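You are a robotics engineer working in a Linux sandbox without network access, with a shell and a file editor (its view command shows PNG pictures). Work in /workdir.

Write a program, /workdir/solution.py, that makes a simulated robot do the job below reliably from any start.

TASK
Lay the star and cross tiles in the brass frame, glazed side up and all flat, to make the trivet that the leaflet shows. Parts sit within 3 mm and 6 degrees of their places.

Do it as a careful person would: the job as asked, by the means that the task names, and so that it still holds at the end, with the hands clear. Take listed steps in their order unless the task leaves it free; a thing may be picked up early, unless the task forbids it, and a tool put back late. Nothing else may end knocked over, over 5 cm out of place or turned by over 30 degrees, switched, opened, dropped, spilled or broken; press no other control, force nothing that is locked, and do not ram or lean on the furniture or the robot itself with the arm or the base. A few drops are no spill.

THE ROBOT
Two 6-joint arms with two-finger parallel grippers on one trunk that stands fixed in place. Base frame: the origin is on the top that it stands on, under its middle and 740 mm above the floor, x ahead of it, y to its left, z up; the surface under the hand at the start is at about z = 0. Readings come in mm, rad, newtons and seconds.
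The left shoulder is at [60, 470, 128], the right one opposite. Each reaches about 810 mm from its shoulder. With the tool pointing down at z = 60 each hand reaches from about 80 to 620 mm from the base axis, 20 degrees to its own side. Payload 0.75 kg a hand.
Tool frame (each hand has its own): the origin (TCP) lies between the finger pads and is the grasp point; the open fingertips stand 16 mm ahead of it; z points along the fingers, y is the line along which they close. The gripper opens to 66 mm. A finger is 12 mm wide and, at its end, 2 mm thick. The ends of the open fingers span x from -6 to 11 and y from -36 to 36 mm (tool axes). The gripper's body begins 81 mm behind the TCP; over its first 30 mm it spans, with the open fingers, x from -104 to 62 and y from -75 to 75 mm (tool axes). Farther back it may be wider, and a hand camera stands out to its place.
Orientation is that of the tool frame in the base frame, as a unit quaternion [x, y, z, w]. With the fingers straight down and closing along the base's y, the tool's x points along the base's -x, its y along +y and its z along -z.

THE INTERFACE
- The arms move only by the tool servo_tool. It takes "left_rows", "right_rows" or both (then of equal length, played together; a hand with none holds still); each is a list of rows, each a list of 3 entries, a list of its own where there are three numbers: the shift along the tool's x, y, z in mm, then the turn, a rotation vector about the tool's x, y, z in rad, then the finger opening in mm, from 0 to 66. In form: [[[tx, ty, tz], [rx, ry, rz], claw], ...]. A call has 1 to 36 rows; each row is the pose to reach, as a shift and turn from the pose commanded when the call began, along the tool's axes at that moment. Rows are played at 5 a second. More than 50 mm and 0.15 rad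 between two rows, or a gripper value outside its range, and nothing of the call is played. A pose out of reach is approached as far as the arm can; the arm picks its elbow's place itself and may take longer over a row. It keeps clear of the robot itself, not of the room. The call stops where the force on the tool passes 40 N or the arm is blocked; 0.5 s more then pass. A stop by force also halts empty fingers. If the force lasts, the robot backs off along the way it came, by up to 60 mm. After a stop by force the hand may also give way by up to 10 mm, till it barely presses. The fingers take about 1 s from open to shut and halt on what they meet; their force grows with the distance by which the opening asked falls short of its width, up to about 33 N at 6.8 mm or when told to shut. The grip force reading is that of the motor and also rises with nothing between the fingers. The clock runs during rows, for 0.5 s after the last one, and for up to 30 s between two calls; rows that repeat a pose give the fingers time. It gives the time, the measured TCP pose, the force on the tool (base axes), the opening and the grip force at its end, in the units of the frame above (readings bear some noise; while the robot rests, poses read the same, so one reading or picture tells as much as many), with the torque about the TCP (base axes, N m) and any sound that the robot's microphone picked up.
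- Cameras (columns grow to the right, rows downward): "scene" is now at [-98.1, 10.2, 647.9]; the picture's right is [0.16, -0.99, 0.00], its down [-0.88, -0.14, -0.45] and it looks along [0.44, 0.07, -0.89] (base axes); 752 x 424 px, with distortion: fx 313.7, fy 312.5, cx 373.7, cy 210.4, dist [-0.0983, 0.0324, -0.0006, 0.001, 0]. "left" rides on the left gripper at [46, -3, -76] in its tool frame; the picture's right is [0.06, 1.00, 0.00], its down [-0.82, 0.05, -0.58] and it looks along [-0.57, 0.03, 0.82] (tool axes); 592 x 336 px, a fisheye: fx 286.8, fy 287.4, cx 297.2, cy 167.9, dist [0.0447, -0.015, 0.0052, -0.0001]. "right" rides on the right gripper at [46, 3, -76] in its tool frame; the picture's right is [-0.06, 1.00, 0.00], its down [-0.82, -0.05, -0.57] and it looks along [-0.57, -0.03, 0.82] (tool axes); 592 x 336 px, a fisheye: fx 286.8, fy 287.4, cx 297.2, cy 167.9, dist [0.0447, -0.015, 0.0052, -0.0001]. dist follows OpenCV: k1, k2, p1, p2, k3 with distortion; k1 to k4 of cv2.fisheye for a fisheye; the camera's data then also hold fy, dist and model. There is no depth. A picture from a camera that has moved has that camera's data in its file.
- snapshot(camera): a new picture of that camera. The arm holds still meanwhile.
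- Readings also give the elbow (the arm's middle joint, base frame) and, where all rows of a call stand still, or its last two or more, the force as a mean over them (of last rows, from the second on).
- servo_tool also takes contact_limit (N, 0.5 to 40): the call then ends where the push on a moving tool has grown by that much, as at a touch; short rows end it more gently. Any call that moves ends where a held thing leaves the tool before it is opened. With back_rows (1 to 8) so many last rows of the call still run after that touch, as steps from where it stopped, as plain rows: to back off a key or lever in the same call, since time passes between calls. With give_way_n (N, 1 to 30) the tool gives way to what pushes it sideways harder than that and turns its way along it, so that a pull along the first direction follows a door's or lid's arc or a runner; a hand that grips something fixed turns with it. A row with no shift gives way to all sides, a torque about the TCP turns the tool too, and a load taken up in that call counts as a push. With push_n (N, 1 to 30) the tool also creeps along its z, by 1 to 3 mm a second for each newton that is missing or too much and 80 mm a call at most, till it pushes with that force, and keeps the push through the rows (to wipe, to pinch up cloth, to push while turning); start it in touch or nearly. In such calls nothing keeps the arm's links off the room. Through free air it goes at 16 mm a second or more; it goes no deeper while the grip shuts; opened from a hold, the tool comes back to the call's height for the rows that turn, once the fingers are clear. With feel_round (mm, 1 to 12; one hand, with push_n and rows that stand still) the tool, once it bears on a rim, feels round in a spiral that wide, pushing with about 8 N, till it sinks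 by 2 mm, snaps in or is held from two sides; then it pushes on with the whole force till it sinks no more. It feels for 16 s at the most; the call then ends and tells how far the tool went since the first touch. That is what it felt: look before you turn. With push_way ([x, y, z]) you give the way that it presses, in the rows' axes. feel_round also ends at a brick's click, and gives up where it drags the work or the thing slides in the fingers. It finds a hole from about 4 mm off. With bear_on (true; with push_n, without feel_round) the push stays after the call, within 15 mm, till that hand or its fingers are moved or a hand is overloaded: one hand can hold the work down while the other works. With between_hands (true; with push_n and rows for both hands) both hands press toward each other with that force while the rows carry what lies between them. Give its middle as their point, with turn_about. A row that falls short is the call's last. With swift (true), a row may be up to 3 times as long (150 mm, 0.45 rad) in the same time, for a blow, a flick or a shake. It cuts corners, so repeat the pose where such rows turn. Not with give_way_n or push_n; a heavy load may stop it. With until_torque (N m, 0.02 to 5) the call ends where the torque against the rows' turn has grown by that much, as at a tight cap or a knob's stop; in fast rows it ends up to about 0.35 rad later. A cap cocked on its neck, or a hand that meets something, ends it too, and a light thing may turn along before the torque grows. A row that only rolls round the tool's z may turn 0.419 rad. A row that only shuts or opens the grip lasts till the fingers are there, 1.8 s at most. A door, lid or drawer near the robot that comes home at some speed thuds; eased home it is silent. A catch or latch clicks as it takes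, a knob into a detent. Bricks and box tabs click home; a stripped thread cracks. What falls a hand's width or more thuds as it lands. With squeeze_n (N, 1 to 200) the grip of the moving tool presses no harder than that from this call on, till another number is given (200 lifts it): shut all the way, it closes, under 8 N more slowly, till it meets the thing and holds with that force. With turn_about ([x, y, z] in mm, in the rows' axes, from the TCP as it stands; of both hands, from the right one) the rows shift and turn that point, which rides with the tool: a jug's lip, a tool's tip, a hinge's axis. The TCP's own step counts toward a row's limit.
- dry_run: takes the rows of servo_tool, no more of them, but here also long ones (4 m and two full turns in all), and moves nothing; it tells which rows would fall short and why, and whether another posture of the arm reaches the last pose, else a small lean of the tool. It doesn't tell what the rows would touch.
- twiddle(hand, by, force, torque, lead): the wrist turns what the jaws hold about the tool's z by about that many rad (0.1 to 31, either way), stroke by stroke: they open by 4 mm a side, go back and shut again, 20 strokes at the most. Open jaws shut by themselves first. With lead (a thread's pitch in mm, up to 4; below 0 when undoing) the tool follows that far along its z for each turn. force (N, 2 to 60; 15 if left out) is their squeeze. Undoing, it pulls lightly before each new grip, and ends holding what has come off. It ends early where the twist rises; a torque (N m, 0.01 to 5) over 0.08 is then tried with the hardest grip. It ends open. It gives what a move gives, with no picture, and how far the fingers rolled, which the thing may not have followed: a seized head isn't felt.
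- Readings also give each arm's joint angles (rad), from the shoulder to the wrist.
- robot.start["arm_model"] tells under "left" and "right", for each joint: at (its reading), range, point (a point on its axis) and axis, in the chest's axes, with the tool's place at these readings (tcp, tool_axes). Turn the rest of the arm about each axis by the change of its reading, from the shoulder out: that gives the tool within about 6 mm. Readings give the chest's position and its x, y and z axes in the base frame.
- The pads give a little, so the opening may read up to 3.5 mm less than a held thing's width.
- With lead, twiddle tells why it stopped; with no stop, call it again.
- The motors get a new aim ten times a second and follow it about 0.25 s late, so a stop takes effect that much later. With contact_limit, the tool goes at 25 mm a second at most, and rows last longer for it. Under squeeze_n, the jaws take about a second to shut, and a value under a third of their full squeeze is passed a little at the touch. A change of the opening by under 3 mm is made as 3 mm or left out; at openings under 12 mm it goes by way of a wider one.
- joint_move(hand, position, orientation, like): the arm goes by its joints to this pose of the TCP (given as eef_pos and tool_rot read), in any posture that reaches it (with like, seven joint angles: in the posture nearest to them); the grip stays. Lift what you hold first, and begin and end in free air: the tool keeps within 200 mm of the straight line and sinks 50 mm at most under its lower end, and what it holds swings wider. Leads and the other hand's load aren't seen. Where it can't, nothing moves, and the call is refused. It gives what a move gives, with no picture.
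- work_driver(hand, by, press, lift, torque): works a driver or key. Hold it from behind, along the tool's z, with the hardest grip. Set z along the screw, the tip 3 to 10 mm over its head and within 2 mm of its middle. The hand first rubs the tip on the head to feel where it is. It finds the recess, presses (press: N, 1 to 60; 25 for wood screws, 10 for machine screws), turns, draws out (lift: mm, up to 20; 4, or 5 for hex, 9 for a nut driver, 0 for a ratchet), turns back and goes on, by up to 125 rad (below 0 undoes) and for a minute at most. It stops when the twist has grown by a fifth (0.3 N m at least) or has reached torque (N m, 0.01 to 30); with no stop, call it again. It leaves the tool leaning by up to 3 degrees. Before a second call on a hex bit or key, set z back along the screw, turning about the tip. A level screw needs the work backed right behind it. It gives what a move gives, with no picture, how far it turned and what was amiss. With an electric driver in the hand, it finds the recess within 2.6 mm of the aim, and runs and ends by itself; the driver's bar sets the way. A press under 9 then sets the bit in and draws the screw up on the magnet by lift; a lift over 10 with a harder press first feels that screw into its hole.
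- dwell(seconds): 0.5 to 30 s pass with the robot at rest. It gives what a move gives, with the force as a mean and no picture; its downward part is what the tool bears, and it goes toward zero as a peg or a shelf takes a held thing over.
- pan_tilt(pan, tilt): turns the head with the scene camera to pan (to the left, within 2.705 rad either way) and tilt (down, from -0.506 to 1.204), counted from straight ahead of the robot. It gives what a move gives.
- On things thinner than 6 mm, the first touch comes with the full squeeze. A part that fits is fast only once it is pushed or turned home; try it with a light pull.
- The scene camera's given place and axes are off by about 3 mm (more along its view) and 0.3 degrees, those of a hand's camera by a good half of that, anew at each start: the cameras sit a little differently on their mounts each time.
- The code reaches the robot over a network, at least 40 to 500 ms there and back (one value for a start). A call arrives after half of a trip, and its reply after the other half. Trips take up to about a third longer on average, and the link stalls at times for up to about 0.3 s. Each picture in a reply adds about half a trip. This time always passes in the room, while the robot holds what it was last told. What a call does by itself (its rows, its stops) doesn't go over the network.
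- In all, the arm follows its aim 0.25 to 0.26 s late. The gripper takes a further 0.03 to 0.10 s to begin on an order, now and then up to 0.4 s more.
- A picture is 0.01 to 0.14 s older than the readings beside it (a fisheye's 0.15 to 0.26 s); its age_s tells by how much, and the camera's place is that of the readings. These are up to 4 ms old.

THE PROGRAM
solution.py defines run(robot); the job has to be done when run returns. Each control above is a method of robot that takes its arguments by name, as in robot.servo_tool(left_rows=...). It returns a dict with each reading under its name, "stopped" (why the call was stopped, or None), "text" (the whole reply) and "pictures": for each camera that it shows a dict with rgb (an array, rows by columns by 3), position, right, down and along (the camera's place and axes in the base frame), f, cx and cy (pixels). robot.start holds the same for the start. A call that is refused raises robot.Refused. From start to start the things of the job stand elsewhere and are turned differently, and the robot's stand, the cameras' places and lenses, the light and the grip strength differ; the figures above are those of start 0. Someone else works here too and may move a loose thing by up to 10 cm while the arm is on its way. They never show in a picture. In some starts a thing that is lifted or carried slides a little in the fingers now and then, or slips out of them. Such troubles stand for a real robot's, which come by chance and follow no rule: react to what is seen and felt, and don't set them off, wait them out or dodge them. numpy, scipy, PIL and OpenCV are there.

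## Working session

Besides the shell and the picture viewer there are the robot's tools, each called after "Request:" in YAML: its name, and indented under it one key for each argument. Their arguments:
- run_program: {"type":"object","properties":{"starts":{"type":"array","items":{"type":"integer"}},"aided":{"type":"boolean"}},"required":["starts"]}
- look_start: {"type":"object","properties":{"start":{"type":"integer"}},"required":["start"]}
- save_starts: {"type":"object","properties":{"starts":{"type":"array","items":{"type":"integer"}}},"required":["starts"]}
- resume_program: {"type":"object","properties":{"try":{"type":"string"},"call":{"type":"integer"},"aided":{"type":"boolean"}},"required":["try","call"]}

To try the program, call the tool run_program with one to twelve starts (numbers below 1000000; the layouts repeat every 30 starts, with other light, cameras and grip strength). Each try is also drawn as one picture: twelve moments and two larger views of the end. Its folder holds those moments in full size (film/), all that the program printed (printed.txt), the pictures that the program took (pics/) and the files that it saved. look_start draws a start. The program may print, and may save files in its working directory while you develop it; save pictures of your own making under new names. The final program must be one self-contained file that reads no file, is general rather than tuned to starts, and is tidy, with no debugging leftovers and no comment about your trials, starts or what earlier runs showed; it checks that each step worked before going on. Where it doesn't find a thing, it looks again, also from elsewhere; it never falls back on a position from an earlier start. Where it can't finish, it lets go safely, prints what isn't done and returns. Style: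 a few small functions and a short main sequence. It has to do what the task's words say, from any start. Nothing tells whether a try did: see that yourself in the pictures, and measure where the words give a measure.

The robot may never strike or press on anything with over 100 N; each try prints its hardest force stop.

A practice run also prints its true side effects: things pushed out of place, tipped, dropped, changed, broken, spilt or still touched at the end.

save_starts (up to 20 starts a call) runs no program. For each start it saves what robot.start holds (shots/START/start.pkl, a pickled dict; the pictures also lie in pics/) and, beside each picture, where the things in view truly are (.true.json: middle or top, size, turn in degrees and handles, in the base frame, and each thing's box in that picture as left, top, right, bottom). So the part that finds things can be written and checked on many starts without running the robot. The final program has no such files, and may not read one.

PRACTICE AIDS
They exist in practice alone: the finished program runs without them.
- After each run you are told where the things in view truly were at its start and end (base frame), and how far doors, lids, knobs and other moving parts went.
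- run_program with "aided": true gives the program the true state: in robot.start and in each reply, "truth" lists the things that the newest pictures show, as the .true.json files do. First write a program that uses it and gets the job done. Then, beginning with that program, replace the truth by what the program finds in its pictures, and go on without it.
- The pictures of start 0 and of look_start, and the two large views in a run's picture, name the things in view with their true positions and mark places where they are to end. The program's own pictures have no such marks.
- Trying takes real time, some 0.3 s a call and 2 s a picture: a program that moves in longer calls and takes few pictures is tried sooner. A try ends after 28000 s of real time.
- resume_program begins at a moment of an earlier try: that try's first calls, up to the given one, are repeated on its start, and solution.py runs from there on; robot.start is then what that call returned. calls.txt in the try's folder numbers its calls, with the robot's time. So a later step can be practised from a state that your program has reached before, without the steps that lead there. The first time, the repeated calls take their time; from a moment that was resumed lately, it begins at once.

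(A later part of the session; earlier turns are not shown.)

```bash
cd /workdir && cat src/c_view.py src/d_find.py src/d_table.py
```

```text
# ---------------------------------------------------------------- pictures

class View:
    """A picture with its lens and its place."""

    def __init__(self, picture, place=None):
        self.rgb = np.asarray(picture["rgb"], np.float32)
        self.focal = np.array([picture["f"], picture["fy"]])
        self.centre = np.array([picture["cx"], picture["cy"]])
        self.dist, self.fisheye = picture["dist"], picture["model"] == "fisheye"
        axes = Rotation.from_matrix(np.c_[picture["right"], picture["down"], picture["along"]])
        self.place = pose(picture["position"], axes.as_matrix()) if place is None else place
        glare = cv2.erode((self.rgb.min(2) > 243).astype(np.uint8), np.ones((5, 5)))
        self.clear = 1 - glare                  # 0 where nothing can be seen of the work

    def project(self, points):
        x, y, z = np.moveaxis((points - self.place[:3, 3]) @ self.place[:3, :3], -1, 0)
        if self.fisheye:
            radius = np.hypot(x, y) + 1e-9
            off = np.minimum(np.arctan2(radius, z), 1.6)
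            scale = off * np.polyval([*self.dist[::-1], 1], off ** 2) / radius
            return np.stack([x * scale, y * scale], -1) * self.focal + self.centre
        x, y = x / np.maximum(z, 1), y / np.maximum(z, 1)
        k1, k2, p1, p2, k3 = self.dist
        r2 = x * x + y * y
        scale = np.polyval([k3, k2, k1, 1], r2)
        return np.stack([x * scale + 2 * p1 * x * y + p2 * (r2 + 2 * x * x),
                         y * scale + 2 * p2 * x * y + p1 * (r2 + 2 * y * y)], -1) * self.focal + self.centre

    def colours(self, pixels):
        return cv2.remap(self.rgb, pixels.astype(np.float32), None, cv2.INTER_LINEAR,
                         borderMode=cv2.BORDER_REPLICATE)

    def sees(self, pixels):
        height, width = self.clear.shape
        u, v = np.moveaxis(np.clip(pixels, -1, 9999).round().astype(int), -1, 0)
        inside = (u > 1) & (v > 1) & (u < width - 2) & (v < height - 2)
        return inside & (self.clear[v.clip(0, height - 1), u.clip(0, width - 1)] > 0)


class Outline:
    """The edges of a shape at a pose as they should appear in a view."""

    def __init__(self, view, shape, T):
        eye = apply(inv(T), view.place[:3, 3])
        edges = shape.edges
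        facing = np.einsum("nij,nj->ni", edges["faces"], unit(eye - edges["point"])).max(1)
        edges = edges[facing > edges["grazing"]]
        edges = edges[shape.shown(edges["point"], eye)]
        points = apply(T, edges["point"])
        pixels = view.project(points)
        seen = view.sees(pixels)
        self.edges, self.points, self.pixels = edges[seen], points[seen], pixels[seen]
        slope = (view.project(self.points[:, None] + 0.1 * np.eye(3)) - self.pixels[:, None]) / 0.1
        along = np.einsum("ni,nij->nj", self.edges["along"] @ T[:3, :3].T, slope)
        inward = np.einsum("ni,nij->nj", self.edges["inward"] @ T[:3, :3].T, slope)
        self.length, self.along = np.linalg.norm(along, axis=1), unit(along)
        normal = self.along[:, ::-1] * (1, -1)
        self.normal = normal * np.where((normal * inward).sum(1) < 0, -1, 1)[:, None]
        self.slope = np.einsum("nij,nj->ni", slope, self.normal)    # pixels across the edge for each mm

    def search(self, view, reach):
        """How far each edge lies from its place in the picture (pixels), and how clearly it shows."""
        steps = np.arange(-2 * reach - 4, 2 * reach + 5) / 2
        path = self.pixels[:, None] + steps[:, None] * self.normal[:, None]
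        strip = sum(view.colours(path + k * self.along[:, None]) for k in (-1, 0, 1)) / 3
        rise = (strip[:, 4:-2] + strip[:, 5:-1] - strip[:, 2:-4] - strip[:, 1:-5]) / 4
        ridge = (2 * strip[:, 3:-3] - strip[:, 6:] - strip[:, :-6]) / 3
        change = np.where(self.edges["line"][:, None, None], ridge, rise)
        hue = self.edges["hue"]
        answer = np.where(hue.any(1)[:, None], np.einsum("nsc,nc->ns", change, hue), np.linalg.norm(change, axis=2))
        before, here, after = answer[:, :-2], answer[:, 1:-1], answer[:, 2:]
        steps = steps[4:-4]
        peaks = np.where((here >= before) & (here > after) & (here > 0), here, 0)
        rows, best = np.arange(len(hue)), np.argmax(np.sqrt(peaks) * np.exp(-(steps / reach) ** 2), 1)
        before, here, after = before[rows, best], here[rows, best], after[rows, best]
        offset = steps[best] + np.clip(0.25 * (before - after) / (before - 2 * here + after - 1e-6), -0.25, 0.25)
        strength = peaks[rows, best] * view.sees(self.pixels + offset[:, None] * self.normal)
        return offset, np.clip((strength - 3) / 9, 0, 1)

    def agreement(self, view):
        offset, clarity = self.search(view, 2)
        return clarity * np.exp(-offset ** 2)


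def fit(view, shape, T, reaches=(6, 4, 3, 2, 2), prior=None, slack=(20, 20, 20, 0.5, 0.5, 0.5)):
    """Moves a pose till the shape's edges lie on the picture's, held to prior within slack (mm, rad)."""
    prior, stiffness = T if prior is None else prior, np.diag(1 / np.square(slack))
    for reach in reaches:
        outline = Outline(view, shape, T)
        if len(outline.edges) < 8:
            break
        offset, clarity = outline.search(view, reach)
        rates = np.c_[outline.slope, np.cross(outline.points - T[:3, 3], outline.slope)]
        back = np.r_[prior[:3, 3] - T[:3, 3], rotvec(prior @ inv(T))]
        step = np.zeros(6)
        for spread in (1, 0.5, 0.25, 0.2):
            weights = clarity / (1 + ((offset - rates @ step) / (spread * reach)) ** 2) ** 2
            weighted = rates.T * weights
            step = np.linalg.solve(weighted @ rates + stiffness, weighted @ offset + stiffness @ back)
        T = pose(T[:3, 3] + step[:3], twist(step)[:3, :3] @ T[:3, :3])
    return T


def support(view, shape, T):
    """The share of a shape's expected edges that the picture shows, and their length in pixels."""
    outline = Outline(view, shape, T)
    if len(outline.edges) < 8:
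        return 0.0, 0.0
    return np.average(outline.agreement(view), weights=outline.length), outline.length.sum()


def evidence(view, shape, T):
    """The share of a shape's edges that the picture shows on its worst side or in their worst direction."""
    outline = Outline(view, shape, T)
    if len(outline.edges) < 8:
        return 0.0
    ways = np.vstack(spun([(1, 0)], 12))
    around = unit(outline.pixels - np.average(outline.pixels, 0, outline.length))
    weights = np.r_[np.exp(3 * ways @ around.T - 3), (ways @ outline.along.T) ** 4] * outline.length
    return (weights @ outline.agreement(view) / np.maximum(weights.sum(1), 25)).min()


def merit(view, shape, T):
    share, length = support(view, shape, T)
    return (share - 0.35) * length ** 0.75


def relocate(view, shape, T, span, slack=(4, 4, 3, 0.07, 0.07, 0.1)):
    """The best pose for a shape within span of where it is expected, and how well it shows there (0 to 1)."""
    best = functools.partial(merit, view, shape)
    steps = [(0, 0)] + [step for far in (1.5, 3, 5, 7.5, 10, 13, 16, 20, 24) if far <= span
                        for step in np.vstack(spun([(far, 0)], round(4 + 2 * far)))]
    poses = [fit(view, shape, shift(*step) @ T, (8, 5, 3) if shape is FRAME else (4, 3, 2), slack=slack) for step in steps]
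    T = max((fit(view, shape, at, reaches, slack=slack) for at in sorted(poses, key=best)[-4:]
             for reaches in ((5, 3, 2, 2), (12, 8, 5, 3, 2, 2))), key=best)
    return T, (support(view, shape, T)[0] + evidence(view, shape, T)) / 2


def covered(view, polygons, margin=3):
    """The view without what lies behind these polygons in space."""
    hidden = np.zeros_like(view.clear)
    for polygon in polygons:
        border = np.linspace(polygon, np.roll(polygon, -1, 0), 6, endpoint=False, axis=1).reshape(-1, 3)
        cv2.fillPoly(hidden, [view.project(border).round().astype(np.int32)], 1)
    view = copy.copy(view)
    view.clear = view.clear & (1 - cv2.dilate(hidden, cv2.getStructuringElement(cv2.MORPH_ELLIPSE, (2 * margin + 1,) * 2)))
    return view


# ---------------------------------------------------------------- knowing a tile from near by

def resting_turns(kind):
    """The ways in which a tile can lie: glaze up, propped on something, on an edge, glaze down."""
    step = 15 if kind is CORNER else 9
    lying = np.arange(0, 360 / kind.folds, step)
    around = np.arange(0, 360, step)
    ways = [[turn(Z, yaw) @ face for yaw in lying] for face in (np.eye(4), turn(X, 180))]
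    if kind.folds == 1:
        ways += [[turn(Z, yaw) @ turn(axis, lean) for yaw in around] for axis in (X, Y) for lean in (-26, 26)]
    backs = {CORNER: (0, 90, 225), EDGE: (0, 135, 225), CROSS: (45,)}.get(kind, (22.5,))
    return ways + [[turn(Z, yaw) @ turn(X, 82) @ turn(Z, back) for yaw in around] for back in backs]


class Patch:
    """What a view shows round a point, square to the line of sight at a pixel a mm, as edges of eight directions."""

    def __init__(self, view, point, reach):
        self.point, self.reach, self.half = point, reach, reach + 42
        self.sight = point - view.place[:3, 3]
        right = unit(np.cross(view.place[:3, 1], self.sight))
        self.axes = np.array([right, np.cross(unit(self.sight), right), unit(self.sight)])
        ticks = np.arange(-self.half, self.half + 0.1, 0.5)
        pixels = view.project(point + np.dstack(np.meshgrid(ticks, ticks)) @ self.axes[:2])
        picture, seen = cv2.pyrDown(view.colours(pixels)), view.sees(pixels[::2, ::2])
        across, down = (cv2.Sobel(picture, -1, *order) / 8 for order in ((1, 0), (0, 1)))
        slopes = [np.linalg.norm(np.cos(a) * across + np.sin(a) * down, axis=2) for a in np.arange(8) * np.pi / 8]
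        edges = [np.where(seen, np.tanh(np.maximum(slopes[k] - 2 * slopes[k - 4], 0) / 8), 0.3) for k in range(8)]
        edges = [cv2.GaussianBlur(cv2.dilate(edge.astype(np.float32), np.ones((3, 3))), (0, 0), 1) for edge in edges]
        self.windows = np.lib.stride_tricks.sliding_window_view(np.array(edges) - 0.4, (2 * reach + 1,) * 2, (1, 2))

    def match(self, kind, turned):
        """The best score and pose for a tile that is turned so."""
        edges = kind.coarse[(kind.coarse["faces"] @ (self.axes[2] @ turned[:3, :3])).min(1) < -0.2]
        into = (self.axes @ turned[:3, :3]).T
        points, along = (edges["point"] - kind.middle) @ into, edges["along"] @ into
        spots = np.round(points[:, :2] / (1 + points[:, 2:] / np.linalg.norm(self.sight))).astype(int) + 42
        way = np.round(np.arctan2(along[:, 0], -along[:, 1]) * 8 / np.pi).astype(int) % 8
        weights = np.linalg.norm(along[:, :2], axis=1).astype(np.float32)
        scores = np.tensordot(weights, self.windows[way, spots[:, 1], spots[:, 0]], 1)
        row, column = np.unravel_index(scores.argmax(), scores.shape)
        middle = self.point + np.array([column - self.reach, row - self.reach]) @ self.axes[:2]
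        return scores.max() / np.sqrt(weights.sum()), pose(middle) @ turned @ pose(-kind.middle)


def guesses(view, point, kinds, reach):
    """Rough poses for each way of lying, the likeliest first."""
    patch, found = Patch(view, point, reach), []
    for kind in kinds:
        for way in resting_turns(kind):
            matches = sorted((patch.match(kind, turned) for turned in way), key=lambda match: -match[0])
            other = next((match for match in matches if angle(inv(match[1]) @ matches[0][1]) > 40), None)
            found += [(score, Piece(kind, T)) for score, T in filter(None, (matches[0], other))]
    return [piece for _, piece in sorted(found, key=lambda guess: -guess[0])]


def carry_over(view, piece):
    """A tile's pose in another view, whose place is only known to some millimetres."""
    matched = Patch(view, piece.middle(), 14).match(piece.kind, pose(rotation=piece.pose[:3, :3]))[1]
    return max((fit(view, piece.kind, T, slack=(4, 4, 4, 0.08, 0.08, 0.08)) for T in (piece.pose, matched)),
               key=lambda T: merit(view, piece.kind, T))


def candidates(view, point, kinds=TILES, reach=24, known=()):
    """The few tiles near a point that fit a view best, other than those that are known."""
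    pieces = [Piece(piece.kind, fit(view, piece.kind, piece.pose, (7, 5, 4, 3, 2, 2), slack=(8, 8, 5, 0.2, 0.2, 0.2)))
              for piece in guesses(view, point, kinds, reach)[:30]]
    pieces = [piece for piece in pieces if not any(
        other.kind is piece.kind and np.linalg.norm(other.middle() - piece.middle()) < 14 for other in known)]
    return sorted(pieces, key=lambda piece: -merit(view, piece.kind, piece.pose))[:4]


def recognise(views, pieces):
    """The candidate that fits all views best, as it lies in the last one, and the evidence for it."""
    fits = [(piece.kind, [carry_over(view, piece) for view in views]) for piece in pieces]
    kind, poses = max(fits, key=lambda found: sum(merit(view, found[0], T) for view, T in zip(views, found[1])))
    return Piece(kind, poses[-1]), np.mean([evidence(view, kind, T) for view, T in zip(views, poses)])


# ---------------------------------------------------------------- the table from the head

CELL = 2.0                      # mm of the table for each pixel of its map
GRID = np.dstack(np.meshgrid(np.arange(-20, 780, CELL), np.arange(-620, 620, CELL), indexing="ij"))
FEET = (0, 0, 70), (60, 470, 120), (60, -470, 120)      # what the robot stands on or hides: x, y, radius


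def disc(radius):
    return cv2.getStructuringElement(cv2.MORPH_ELLIPSE, (2 * round(radius / CELL) + 1,) * 2)


def largest(mask):
    count, labels, stats, _ = cv2.connectedComponentsWithStats(mask.astype(np.uint8))
    if count < 2:
        raise Setback("the table and the leaflet aren't to be seen")
    return (labels == 1 + stats[1:, cv2.CC_STAT_AREA].argmax()).astype(np.uint8)


def hull(mask):
    return cv2.fillConvexPoly(np.zeros_like(mask), cv2.convexHull(cv2.findNonZero(mask)), 1)


def plan_view(view, height):
    pixels = view.project(np.dstack([GRID, np.full(GRID.shape[:2], height)]))
    return view.colours(pixels), view.sees(pixels)


def find_frame(view):
    """The pose of the square ring of brass."""
    rgb, seen = plan_view(view, 18)
    brass = np.clip((rgb[..., :2].min(2) - rgb[..., 2]) / (rgb[..., 1] + 20), 0, 0.5) * seen
    ticks, best = np.arange(-130, 131, CELL), (-np.inf, None)
    for yaw in range(-45, 45, 2):
        out = np.abs(np.dstack(np.meshgrid(ticks, ticks, indexing="ij")) @ turn(Z, yaw)[:2, :2]).max(2)
        ring, beside = np.abs(out - 73) < 5, np.abs(np.abs(out - 73) - 14) < 3
        scores = cv2.filter2D(brass, -1, ring / ring.sum() - beside / beside.sum())
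        if scores.max() > best[0]:
            best = scores.max(), shift(*GRID.reshape(-1, 2)[scores.argmax()], FLOOR) @ turn(Z, yaw)
    return best[1] if best[0] > 0.1 else None


def find_leaflet(pale):
    """The middle of the easel's near edge, with x pointing away from the robot."""
    points = GRID[pale > 0]
    columns = np.flatnonzero(pale.any(0))
    edge = GRID[pale.argmax(0)[columns], columns]
    edge = edge[edge[:, 0] < np.percentile(edge[:, 0], 25) + 50]
    slope, offset = siegelslopes(edge[:, 0], edge[:, 1])
    foot = shift(x=offset) @ turn(Z, -np.degrees(np.arctan(slope)))
    points = apply(inv(foot), np.c_[points, np.zeros(len(points))])
    return foot @ shift(y=points[points[:, 0] < 60, 1].mean())


def oddness(rgb):
    """How little each place looks like anything that goes on in a line from it, as cloths and rims do."""
    rgb = cv2.GaussianBlur(np.sqrt(rgb + 10), (0, 0), 1)
    size, least = rgb.shape[1::-1], np.full(rgb.shape[:2], np.inf, np.float32)
    for way in np.radians(np.arange(0, 360, 3)):
        total = np.zeros_like(least)
        for far in np.arange(16, 100, 12) / CELL:
            moved = cv2.warpAffine(rgb, np.array([[1, 0, far * np.cos(way)], [0, 1, far * np.sin(way)]]), size,
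                                   borderMode=cv2.BORDER_REPLICATE)
            total += np.minimum(cv2.transform(cv2.absdiff(moved, rgb), np.ones((1, 3))), 6)
        least = np.minimum(least, total / 7)
    return least


class Table:
    """What the head sees: the frame, the leaflet, the spots that may be tiles, and the bare cloth."""

    def __init__(self, view):
        rgb, seen = plan_view(view, 0)
        smooth = cv2.GaussianBlur(rgb, (0, 0), 1.5) + 10
        green = largest(seen & (smooth[..., 1] > 1.14 * smooth[..., 0]))
        ratio = smooth / np.median(smooth[green > 0], 0)
        warmth = ratio[..., 0] / ratio[..., 1]
        cloth = cv2.erode(hull(largest(seen & (np.abs(warmth - 1) < 0.12))), disc(12))
        pale = cloth & (warmth > 1.15) & (ratio[..., 2] > 0.8 * ratio[..., 0] - 0.25) & (ratio[..., 2] > 0.9)
        pale = hull(largest(cv2.morphologyEx(pale, cv2.MORPH_OPEN, disc(4))))
        self.leaflet, self.frame = find_leaflet(pale), find_frame(view)
        room = cloth & (1 - cv2.dilate(pale, disc(6)))
        feet = np.min([np.linalg.norm(GRID - (x, y), axis=2) - radius for x, y, radius in FEET], 0)
        odd = oddness(plan_view(view, 13)[0]) * (room & (feet > 0))
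        self.odd = np.clip(odd - 1.2, 0, 1.5)
        bare = room & (feet > 55) & (np.abs(warmth - 1) < 0.15) & (odd < 1.5)
        self.bare = cv2.distanceTransform(bare, cv2.DIST_L2, 5) * CELL

    @staticmethod
    def cells(points):
        return np.clip(np.round((points[..., :2] - GRID[0, 0]) / CELL), 0, np.array(GRID.shape[:2]) - 1).astype(int)

    def room_at(self, points):
        """How far the bare cloth reaches round these points."""
        return self.bare[tuple(self.cells(points).T)]

    def region(self, outline, margin):
        inside = cv2.fillPoly(np.zeros(self.odd.shape, np.uint8), [self.cells(outline)[:, ::-1].astype(np.int32)], 1)
        return cv2.dilate(inside, disc(margin)) > 0

    def explain(self, piece):
        """Takes a known tile off the map of odd places, where it may show a little off."""
        self.odd[self.region(piece.slices()[0], 10)] = 0
        self.odd[self.region(piece.slices()[0], 20)] *= 0.5

    def next_spot(self, blanks):
        """The oddest spot, where each look in vain counts against those round it."""
        blobs = cv2.GaussianBlur(self.odd, (0, 0), 9 / CELL) + cv2.GaussianBlur(self.odd, (0, 0), 18 / CELL)
        for blank in blanks:
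            blobs *= 1 - 0.65 * np.exp(-(np.linalg.norm(GRID - blank[:2], axis=2) / 32) ** 4)
        return np.r_[GRID.reshape(-1, 2)[blobs.argmax()], 13]
```

```bash
cd /workdir && cat src/e_arm.py src/f_plan.py
```

```text
# ---------------------------------------------------------------- the arms

DOWN = pose(rotation=np.diag([-1.0, 1.0, -1.0]))
OPEN = 66.0
UPPER, FORE, HAND = np.array([60.0, 0, 300]), 300.0, 199.75
RANGES = np.array([(-2.95, 2.95), (-1.7, 1.18), (0.42, 3.03), (-2.95, 2.95), (0.2, 2.16), (-3.0, 3.0)]).T
SPARE = np.array([0.1, 0.06, 0.27, 0.1, 0.12, 0.12])       # of the ranges, kept for corrections


def tip(tool):
    return apply(tool, TIP)


class Arm:
    """One arm with the camera on its hand. Poses are those of its readings."""

    def __init__(self, robot, name):
        self.robot, self.name, self.opening = robot, name, OPEN
        self.shoulder = np.array([60, 470 if name == "left" else -470, 127.9])
        self.home = shift(300, self.shoulder[1], 290) @ DOWN
        self.read(robot.start)
        self.aim, self.way, self.sure = self.tool, np.ones(6), False
        self.frame = None                       # the frame's pose as this arm last saw it
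        self.held = None                        # the tile in the fingers, in the tool frame
        view = View(robot.start["pictures"][name])
        view.place = inv(self.tool) @ view.place
        fingers = fit(view, Fingers(self.gap), np.eye(4), (16, 12, 8, 5, 3, 2, 2),
                      slack=(2, 2, 2, 0.002, 0.002, 0.002))
        self.mount = inv(fingers) @ view.place

    def read(self, reply):
        self.tool = pose(reply[self.name + "_eef_pos"], Rotation.from_quat(reply[self.name + "_tool_rot"]).as_matrix())
        self.gap, self.joints = reply[self.name + "_finger_gap"], list(reply[self.name + "_joint angles"])

    def look(self):
        view = View(self.robot.snapshot(camera=self.name)["pictures"][self.name], self.tool @ self.mount)
        return covered(view, [apply(self.tool, hull) for hull in Fingers(self.gap).hulls])

    def elbow(self, angles):
        return pose(self.shoulder) @ turn(Z, np.degrees(angles[0])) @ turn(Y, np.degrees(angles[1])) @ pose(UPPER)

    def forward(self, angles):
        elbow, roll, pitch, spin = np.degrees(angles[2:])
        return (self.elbow(angles) @ turn(Y, elbow) @ shift(z=FORE)
                @ turn(Z, roll) @ turn(Y, pitch) @ turn(Z, spin) @ shift(z=HAND))

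    def angles(self, T):
        wrist = apply(T, -HAND * Z) - self.shoulder
        upper, span = np.linalg.norm(UPPER), np.linalg.norm(wrist)
        crank = np.arctan2(UPPER[0], UPPER[2])
        raised = np.arccos(np.clip((upper ** 2 + span ** 2 - FORE ** 2) / (2 * upper * span), -1, 1))
        bent = np.arccos(np.clip((span ** 2 - upper ** 2 - FORE ** 2) / (2 * upper * FORE), -1, 1))
        waist, shoulder = np.arctan2(wrist[1], wrist[0]), np.arccos(wrist[2] / span) - raised - crank
        M = inv(turn(Z, np.degrees(waist)) @ turn(Y, np.degrees(shoulder + bent + crank))) @ T
        return np.array([waist, shoulder, bent + crank, np.arctan2(M[1, 2], M[0, 2]),
                         np.arccos(np.clip(M[2, 2], -1, 1)), np.arctan2(M[2, 1], -M[2, 0])])

    def reaches(self, T, spare=0):
        angles = self.angles(T)
        return bool(np.all((RANGES[0] + spare < angles) & (angles < RANGES[1] - spare)))

    def lead(self, T, way):
        """How far the joints' aims must be ahead to make up for weight and friction, as each falls or rises."""
        out = np.linalg.norm((apply(T, -HAND * Z) - self.shoulder)[:2])
        return np.where(way < 0, (-2, -0.07 * out, -17, -3, -4, -2), (1.5, -0.011 * out, -1, 3, 4, 2)) / 1000

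    def line(self, start, end, count):
        """Poses on the straight way between two, with a soft start and stop."""
        first, last = self.angles(start), self.angles(end)
        shares = (1 - np.cos(np.linspace(0, np.pi, count + 1))) / 2
        return [pose(start[:3, 3] + share * (end[:3, 3] - start[:3, 3]), self.forward(first + share * (last - first))[:3, :3])
                for share in shares]

    def play(self, aims):
        for first in range(0, len(aims), 36):
            steps = [untwist(inv(self.aim) @ aim) for aim in aims[first:first + 36]]
            rows = [[step[:3].tolist(), step[3:].tolist(), float(self.opening)] for step in steps]
            reply = self.robot.servo_tool(**{self.name + "_rows": rows})
            self.read(reply)
            self.aim = aims[first + len(rows) - 1]
            trouble = reply["stopped"] or next((key for key in reply if "out of reach" in key), None)
            if trouble:
                self.lose_aim(trouble)

    def lose_aim(self, trouble):
        self.aim, self.sure = self.tool, False
        raise Setback(f"the {self.name} arm didn't get there: {trouble}")

    def glide(self, T):
        """Goes straight to T. Over a short way, a joint that keeps its direction keeps the lead that it has."""
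        start, far = self.angles(self.tool), distance(self.tool, T)
        change, present = self.angles(T) - start, self.angles(self.aim) - start
        way = np.where(np.abs(change) > 0.0015, np.sign(change), self.way)
        extra = np.where((way == self.way) & (far < 30), present - self.lead(self.tool, way), 0)
        count = int(max(3 + 1.1 * np.sqrt(far), 13 * np.abs(change[3:]).max(), angle(inv(self.tool) @ T) / 4.6))
        aims = [self.forward(np.clip(self.angles(at) + self.lead(at, way) + extra, *RANGES))
                for at in self.line(self.tool, T, count)]
        self.way = way
        self.play(evened([self.aim] + aims + aims[-1:]))
        if self.sure and (distance(self.tool, T) > 22 or angle(inv(self.tool) @ T) > 6):
            self.lose_aim("it came to rest far off")

    def push(self, by):
        """Moves the aim on slowly, whatever holds the hand back."""
        count = 2 + int(np.linalg.norm(by) / 3)
        self.play([pose(by * min(1, (k + 1) / count)) @ self.aim for k in range(count + 1)])

    def grip(self, opening):
        rows = 2 + int(abs(opening - self.gap) / 12)
        self.opening = opening
        self.play([self.aim] * rows)

    def regain_aim(self):
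        """After a stop the robot's aim isn't known; a move by the joints, in free air, sets it."""
        if not self.sure:
            self.aim, self.sure = self.tool, True
            quaternion = Rotation.from_matrix(self.aim[:3, :3]).as_quat().tolist()
            self.read(self.robot.joint_move(hand=self.name, position=self.aim[:3, 3].tolist(), orientation=quaternion,
                                            like=self.joints))


def evened(poses):
    """The poses after the first, with more between those that are too far apart for one row."""
    rows = []
    for start, end in zip(poses, poses[1:]):
        step = untwist(inv(start) @ end)
        count = 1 + int(max(np.linalg.norm(step[:3]) / 45, np.linalg.norm(step[3:]) / 0.14))
        rows += [start @ twist(step * (k + 1) / count) for k in range(count)]
    return rows


# ---------------------------------------------------------------- grips and places

CRUISE = 75                     # the fingertips' height on the way
DETOUR = 30                     # the cost of setting a tile down and taking it anew
DEPTH = 5.0                     # how far they reach under the glazed face
HOLDS = {                       # where on a tile they close: x, y, the hand's heading, width, how awkward
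    CORNER: [(8.3, -4.83, 0, 8.7, 0), (-4.83, 8.3, 90, 8.7, 0), (9.2, -4.83, 180, 8.7, 5), (-4.83, 9.2, 270, 8.7, 5)],
    EDGE: [(0, 8.3, 90, 18.3, 0), (0, 9.2, 270, 18.3, 3), (18, -4.83, 0, 8.7, 4), (-18, -4.83, 180, 8.7, 4)],
    BLUE_STAR: [(0, 0, 22.5 + 45 * k, 54, 0) for k in range(8)],
    WHITE_STAR: [(0, 0, 22.5 + 45 * k, 54, 0) for k in range(8)],
    CROSS: [(0, 0, 45 + 90 * k, 39, 0) for k in range(4)]}
BODY = np.array([(x, y, z, 0) for x in (-104, -50, 0, 62) for y in (-75, -25, 25, 75) for z in (-81, -111)]
                + [(0, 0, z, 50) for z in (-160, -200)])       # the gripper and wrist as balls: place, radius
WARDS = np.array([(4, 40, -50, 146), (4, -40, -50, 146), (40, 0, -180, 160), (0, 0, 0, 143)])   # kept from the arm's foot

Grip = collections.namedtuple("Grip", "arm piece tool width opening cost")     # tool: in the tile's frame


def hand_at(point, yaw, lean=0):
    """The tool's pose with the fingertips at a point, leaning about the line along which they close."""
    return pose(point) @ turn(Z, yaw) @ turn(Y, lean) @ DOWN @ pose(-TIP)


def backed(tool, by):
    return tool @ shift(z=-by)


def cruising(tool):
    return above(tool, max(0, CRUISE - tip(tool)[2]))


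def pattern(frame, leaflet):
    """The thirteen places in the frame, in the leaflet's order, with the blue stars on the diagonal that it shows."""
    upright = 90 * round((heading(leaflet) - heading(frame)) / 90)
    turns = [turn(Z, upright + 90 * k) for k in range(4)]
    wall = LEG - PITCH
    places = ([(CORNER, T @ shift(wall, wall)) for T in turns] + [(EDGE, T @ shift(0, wall)) for T in turns]
              + [(kind, T @ shift(PITCH / 2, -PITCH / 2)) for kind, pair in
                 ((BLUE_STAR, turns[::2]), (WHITE_STAR, turns[1::2])) for T in pair] + [(CROSS, np.eye(4))])
    return [Piece(kind, T @ shift(z=THICK / 2)) for kind, T in places]


def alike(place):
    """The poses in which a tile fills this place."""
    return [place.pose @ turn(Z, 360 * k / place.kind.folds) for k in range(place.kind.folds)]


def flat_grips(piece, leans, face=np.eye(4), depth=DEPTH):
    """Grips across a tile, from the glazed side or, with face turned over, from the other."""
    for (x, y, yaw, width, cost), lean in itertools.product(HOLDS[piece.kind], leans):
        tool = shift(x, y) @ turn(Z, yaw) @ face @ hand_at(Z * (THICK - depth) / 2, 0, lean) @ shift(z=depth / 2)
        yield tool, width, cost + (lean / (12 if piece.kind.folds == 1 else 6)) ** 2


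def upright_grips(piece):
    """Grips by both faces for a tile that stands on an edge."""
    up = unit(piece.pose[2, :3] * (1, 1, 0))
    foot = (piece.kind.corners @ up).min()
    spots = [(-4.83, -4.83, 0), (10, -4.83, 0), (-4.83, 10, 0)] if piece.kind is CORNER else [(0, 9, 0), (0, -2, 0)]
    for spot, side, lean in itertools.product(np.array(spots), (-1, 1), (0, -15, 15)):
        height = spot @ up - foot
        if height > 15:
            level = pose(spot, np.c_[np.cross(side * Z, up), side * Z, up])
            yield level @ hand_at(-Z * min(5, height - 13), 0, lean), THICK, (lean / 12) ** 2 - height / 10


def grips_for(piece):
    lying = tilt(piece.pose)
    if lying < 50:
        return flat_grips(piece, (0, -8, 8, -16, 16, -24, 24))
    if lying < 130:
        return upright_grips(piece)
    return flat_grips(piece, (-42, -33, 33, 42), turn(X, 180), 9)


def in_hand(grip):
    return Piece(grip.piece.kind, inv(grip.tool))


def stance(held):
    """The cost and the hand's pose over level ground that leave a held tile steadiest and nearest to glaze up."""
    ways = []
    for lean in range(-48, 49, 3):
        tool = hand_at((0, 0, 0), 0, lean)
        tool = above(tool, -apply(tool @ held.pose, held.kind.corners)[:, 2].min())
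        T = tool @ held.pose
        fits = apply(tool, BODY[BODY[:, 3] == 0, :3])[:, 2].min() > 13 and tip(tool)[2] > 2
        ways.append((tilt(T) / 3 + T[2, 3] + abs(lean) / 20 + (0 if fits else 100), tool))
    return min(ways, key=first)


def first(way):
    return way[0]


class Scene:
    """Where things are, and where a hand can be among them."""

    def __init__(self):
        self.table = self.frame = None
        self.loose = []                         # tiles that wait, in the base frame
        self.laid = {}                          # for each filled place its tile, in the frame's own
        self.failures = []                      # poses of a hand after which something went wrong

    def frame_for(self, arm):
        return self.frame if arm.frame is None else arm.frame

    def in_frame(self, frame):
        return [Piece(piece.kind, frame @ piece.pose) for piece in self.laid.values()]

    def neighbours(self, place):
        return [other for other in self.laid if other is not place and distance(other.pose, place.pose) < 68]

    def strays(self):
        """The loose tiles that lie in or on the frame."""
        return [piece for piece in self.loose
                if np.abs(apply(inv(self.frame), piece.slices()[0])[:, :2]).max(1).min() < 68]

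    def offset(self, place):
        """How a laid tile lies in its place."""
        return min((inv(T) @ self.laid[place].pose for T in alike(place)), key=angle)

    def aim_for(self, place):
        """The shift from a place to where its tile goes in best: toward the walls, or between its neighbours."""
        if place.kind.folds == 1:
            return pose(place.pose[:3, :3] @ ((-1, -1, 0) if place.kind is CORNER else (0, -0.3, 0)))
        offsets = [self.laid[other].pose[:3, 3] - other.pose[:3, 3] for other in self.neighbours(place)] + [0 * Z]
        return pose((np.max(offsets, 0) + np.min(offsets, 0)) * (0.3, 0.3, 0))

    def room(self, arm, tool):
        """How far the gripper's body and the forearm stay from the leaflet, the robot's feet and the work."""
        elbow, wrist = arm.elbow(arm.angles(tool))[:3, 3], apply(tool, -HAND * Z)
        points = np.vstack([apply(tool, BODY[:, :3]), np.linspace(elbow, wrist, 6), apply(tool, finger_points(OPEN)[::6])])
        radii = np.r_[BODY[:, 3], np.full(6, 40), np.zeros(10)]
        u, v, z = apply(inv(self.table.leaflet), points).T
        leaflet = np.max([0.49 * z - 0.87 * u - 5, np.abs(v) - 215, u - 190, z - 265], 0)
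        pole = np.linalg.norm(points[:, :2], axis=1) - 45
        body, wards = points[:len(BODY)], apply(tool, WARDS[:, :3])
        foot = np.hypot(np.linalg.norm((wards - arm.shoulder)[:, :2], axis=1), np.maximum(0, wards[:, 2] - 45))
        work = body[:, 2] - np.where(self.table.room_at(body) > 20, 0, 22)
        return min((np.minimum(leaflet, pole) - radii).min(), (foot - WARDS[:, 3]).min() + 12, (work - BODY[:, 3]).min())

    def strain(self, arm, *tools):
        """How awkward these poses are for an arm; infinite where one is out of reach or in something's way."""
        if not all(arm.reaches(tool, SPARE) for tool in tools):
            return np.inf
        room, angles = min(self.room(arm, tool) for tool in tools), arm.angles(tools[0])
        if room < 12:
            return np.inf
        failed = sum(np.exp(-(angle(inv(tool) @ failure) / 20) ** 2) for tool in tools for failure in self.failures
                     if distance(tool, failure) < 30)
        return (4 * max(0, 1.4 - angles[2], angles[2] - 2.3) + 0.15 * abs(angles[5]) + (max(0, 40 - room) / 12) ** 2
                + 4 * failed)

    def finger_room(self, points, frame, but=None):
        """How far points stay from the table, the frame and the tiles."""
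        inside = apply(inv(frame), points)
        out = np.abs(inside[:, :2]).max(1)
        rim = np.maximum(np.abs(out - 73.5) - 6, inside[:, 2] - RIM)
        near = [piece for piece in self.loose + self.in_frame(frame)
                if piece is not but and np.linalg.norm(piece.middle() - points[0]) < 110]
        return min([rim.min()] + [piece.clearance(points).min() for piece in near])

    def grips(self, arms, piece):
        """Every way in which one of the arms can take a tile."""
        for (tool, width, cost), arm in itertools.product(list(grips_for(piece)), arms):
            at = piece.pose @ tool
            cost += self.strain(arm, at, cruising(backed(at, 25))) + ((180 - tilt(at)) / 20) ** 2
            for spare, penalty in ((14, 0), (8, 3)) if cost < np.inf else ():
                points = apply(at, finger_points(min(OPEN, width + spare)))
                room = min(self.finger_room(points, self.frame_for(arm), piece), piece.clearance(points).min() + 1)
                if room > 0.5:
                    yield Grip(arm, piece, tool, width, min(OPEN, width + spare), cost + penalty + 2 * max(0, 3 - room))
                    break

    def placing(self, grip, place):
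        """The cost of the easiest way to bring a tile in this grip to a place, and its pose there."""
        frame = self.frame_for(grip.arm)
        ways = [(self.strain(grip.arm, frame @ T @ grip.tool, cruising(frame @ T @ grip.tool)), T) for T in alike(place)]
        return min(ways, key=first)

    def viewpoint(self, arms, point, height, around=0, slant=0):
        """The arm and pose from which a point is easiest to look at, turned round it and slanting toward the camera."""
        ways = []
        for arm, swing, lean in itertools.product(arms, (0, -50, 50, -100, 100, 160), (0, 12, 24, 36, 48)):
            x, y, _ = point - arm.shoulder
            tool = (pose(point) @ turn(Z, np.degrees(np.arctan2(y, x))) @ turn(Y, -lean) @ turn(Z, wrap(around + swing))
                    @ hand_at((0, 0, 0), 0, -slant) @ shift(6, 0, -height))
            ways.append((self.strain(arm, tool) + lean / 6 + abs(swing) / 25 + distance(arm.tool, tool) / 400, arm, tool))
        cost, arm, tool = min(ways, key=first)
        return (arm, tool) if cost < np.inf else (None, None)

    def route(self, arm, goal):
        """The stops on a way to a pose that keeps clear of the leaflet and the robot's feet."""
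        back = pose(-100 * self.table.leaflet[:3, 0] + 30 * Z)

        def merit(stops):
            poses = [at for start, end in zip([arm.tool] + stops, stops) for at in arm.line(start, end, 10)]
            if not all(arm.reaches(at) for at in poses):
                return -np.inf
            return min(20, *(self.room(arm, at) for at in poses)) - 3 * len(stops)

        return max(([goal], [back @ arm.tool, goal], [back @ goal, goal], [back @ arm.tool, back @ goal, goal],
                    [arm.home, goal]), key=merit)

    def choose(self, arms, places):
        """The place to fill next, its tile and the grip, if there is a direct one, so that filling them all is easiest."""
        pieces, ways = [piece for piece in self.loose if piece.kind is places[0].kind], {}
        for piece in pieces:
            grips = list(self.grips(arms, piece))
            for place in places:
                cost, grip = min([(DETOUR, None)] + [(grip.cost + self.placing(grip, place)[0], grip) for grip in grips],
                                 key=first)
                ways[piece, place] = cost, place, piece, grip
        plans = [[ways[pair] for pair in zip(order, places)] for order in itertools.permutations(pieces, len(places))]
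        return min(min(plans, key=lambda plan: sum(map(first, plan))), key=first)[1:]

    def placers(self, arms, piece, place):
        """The few best grips for laying a tile in a place, wherever it is taken from."""
        grips = [Grip(arm, piece, tool, width, OPEN, cost) for tool, width, cost in grips_for(piece) for arm in arms]
        return sorted((grip._replace(cost=grip.cost + self.placing(grip, place)[0]) for grip in grips),
                      key=lambda grip: grip.cost)[:4]

    def free_spot(self, arm, held, near, table, placers=()):
        """The cost and the hand's pose for setting a tile down on bare cloth, where one of the placers can take it."""
        cost, standing = stance(held)
        need = 58 if tilt(standing @ held.pose) > 50 else 36 if held.kind is CORNER else 50
        spots = GRID[::12, ::12].reshape(-1, 2)
        ways = [(np.inf, None)]
        for spot in spots[table.room_at(spots) > need]:
            for yaw in range(0, 360, 30):
                tool = shift(*spot) @ turn(Z, yaw) @ standing
                effort = cost + self.strain(arm, tool, cruising(tool)) + np.linalg.norm(spot - near[:2]) / 150
                if placers and effort < np.inf:
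                    effort += min(grip.cost + self.strain(grip.arm, tool @ held.pose @ grip.tool) for grip in placers)
                ways.append((effort, tool))
        return min(ways, key=first)
```

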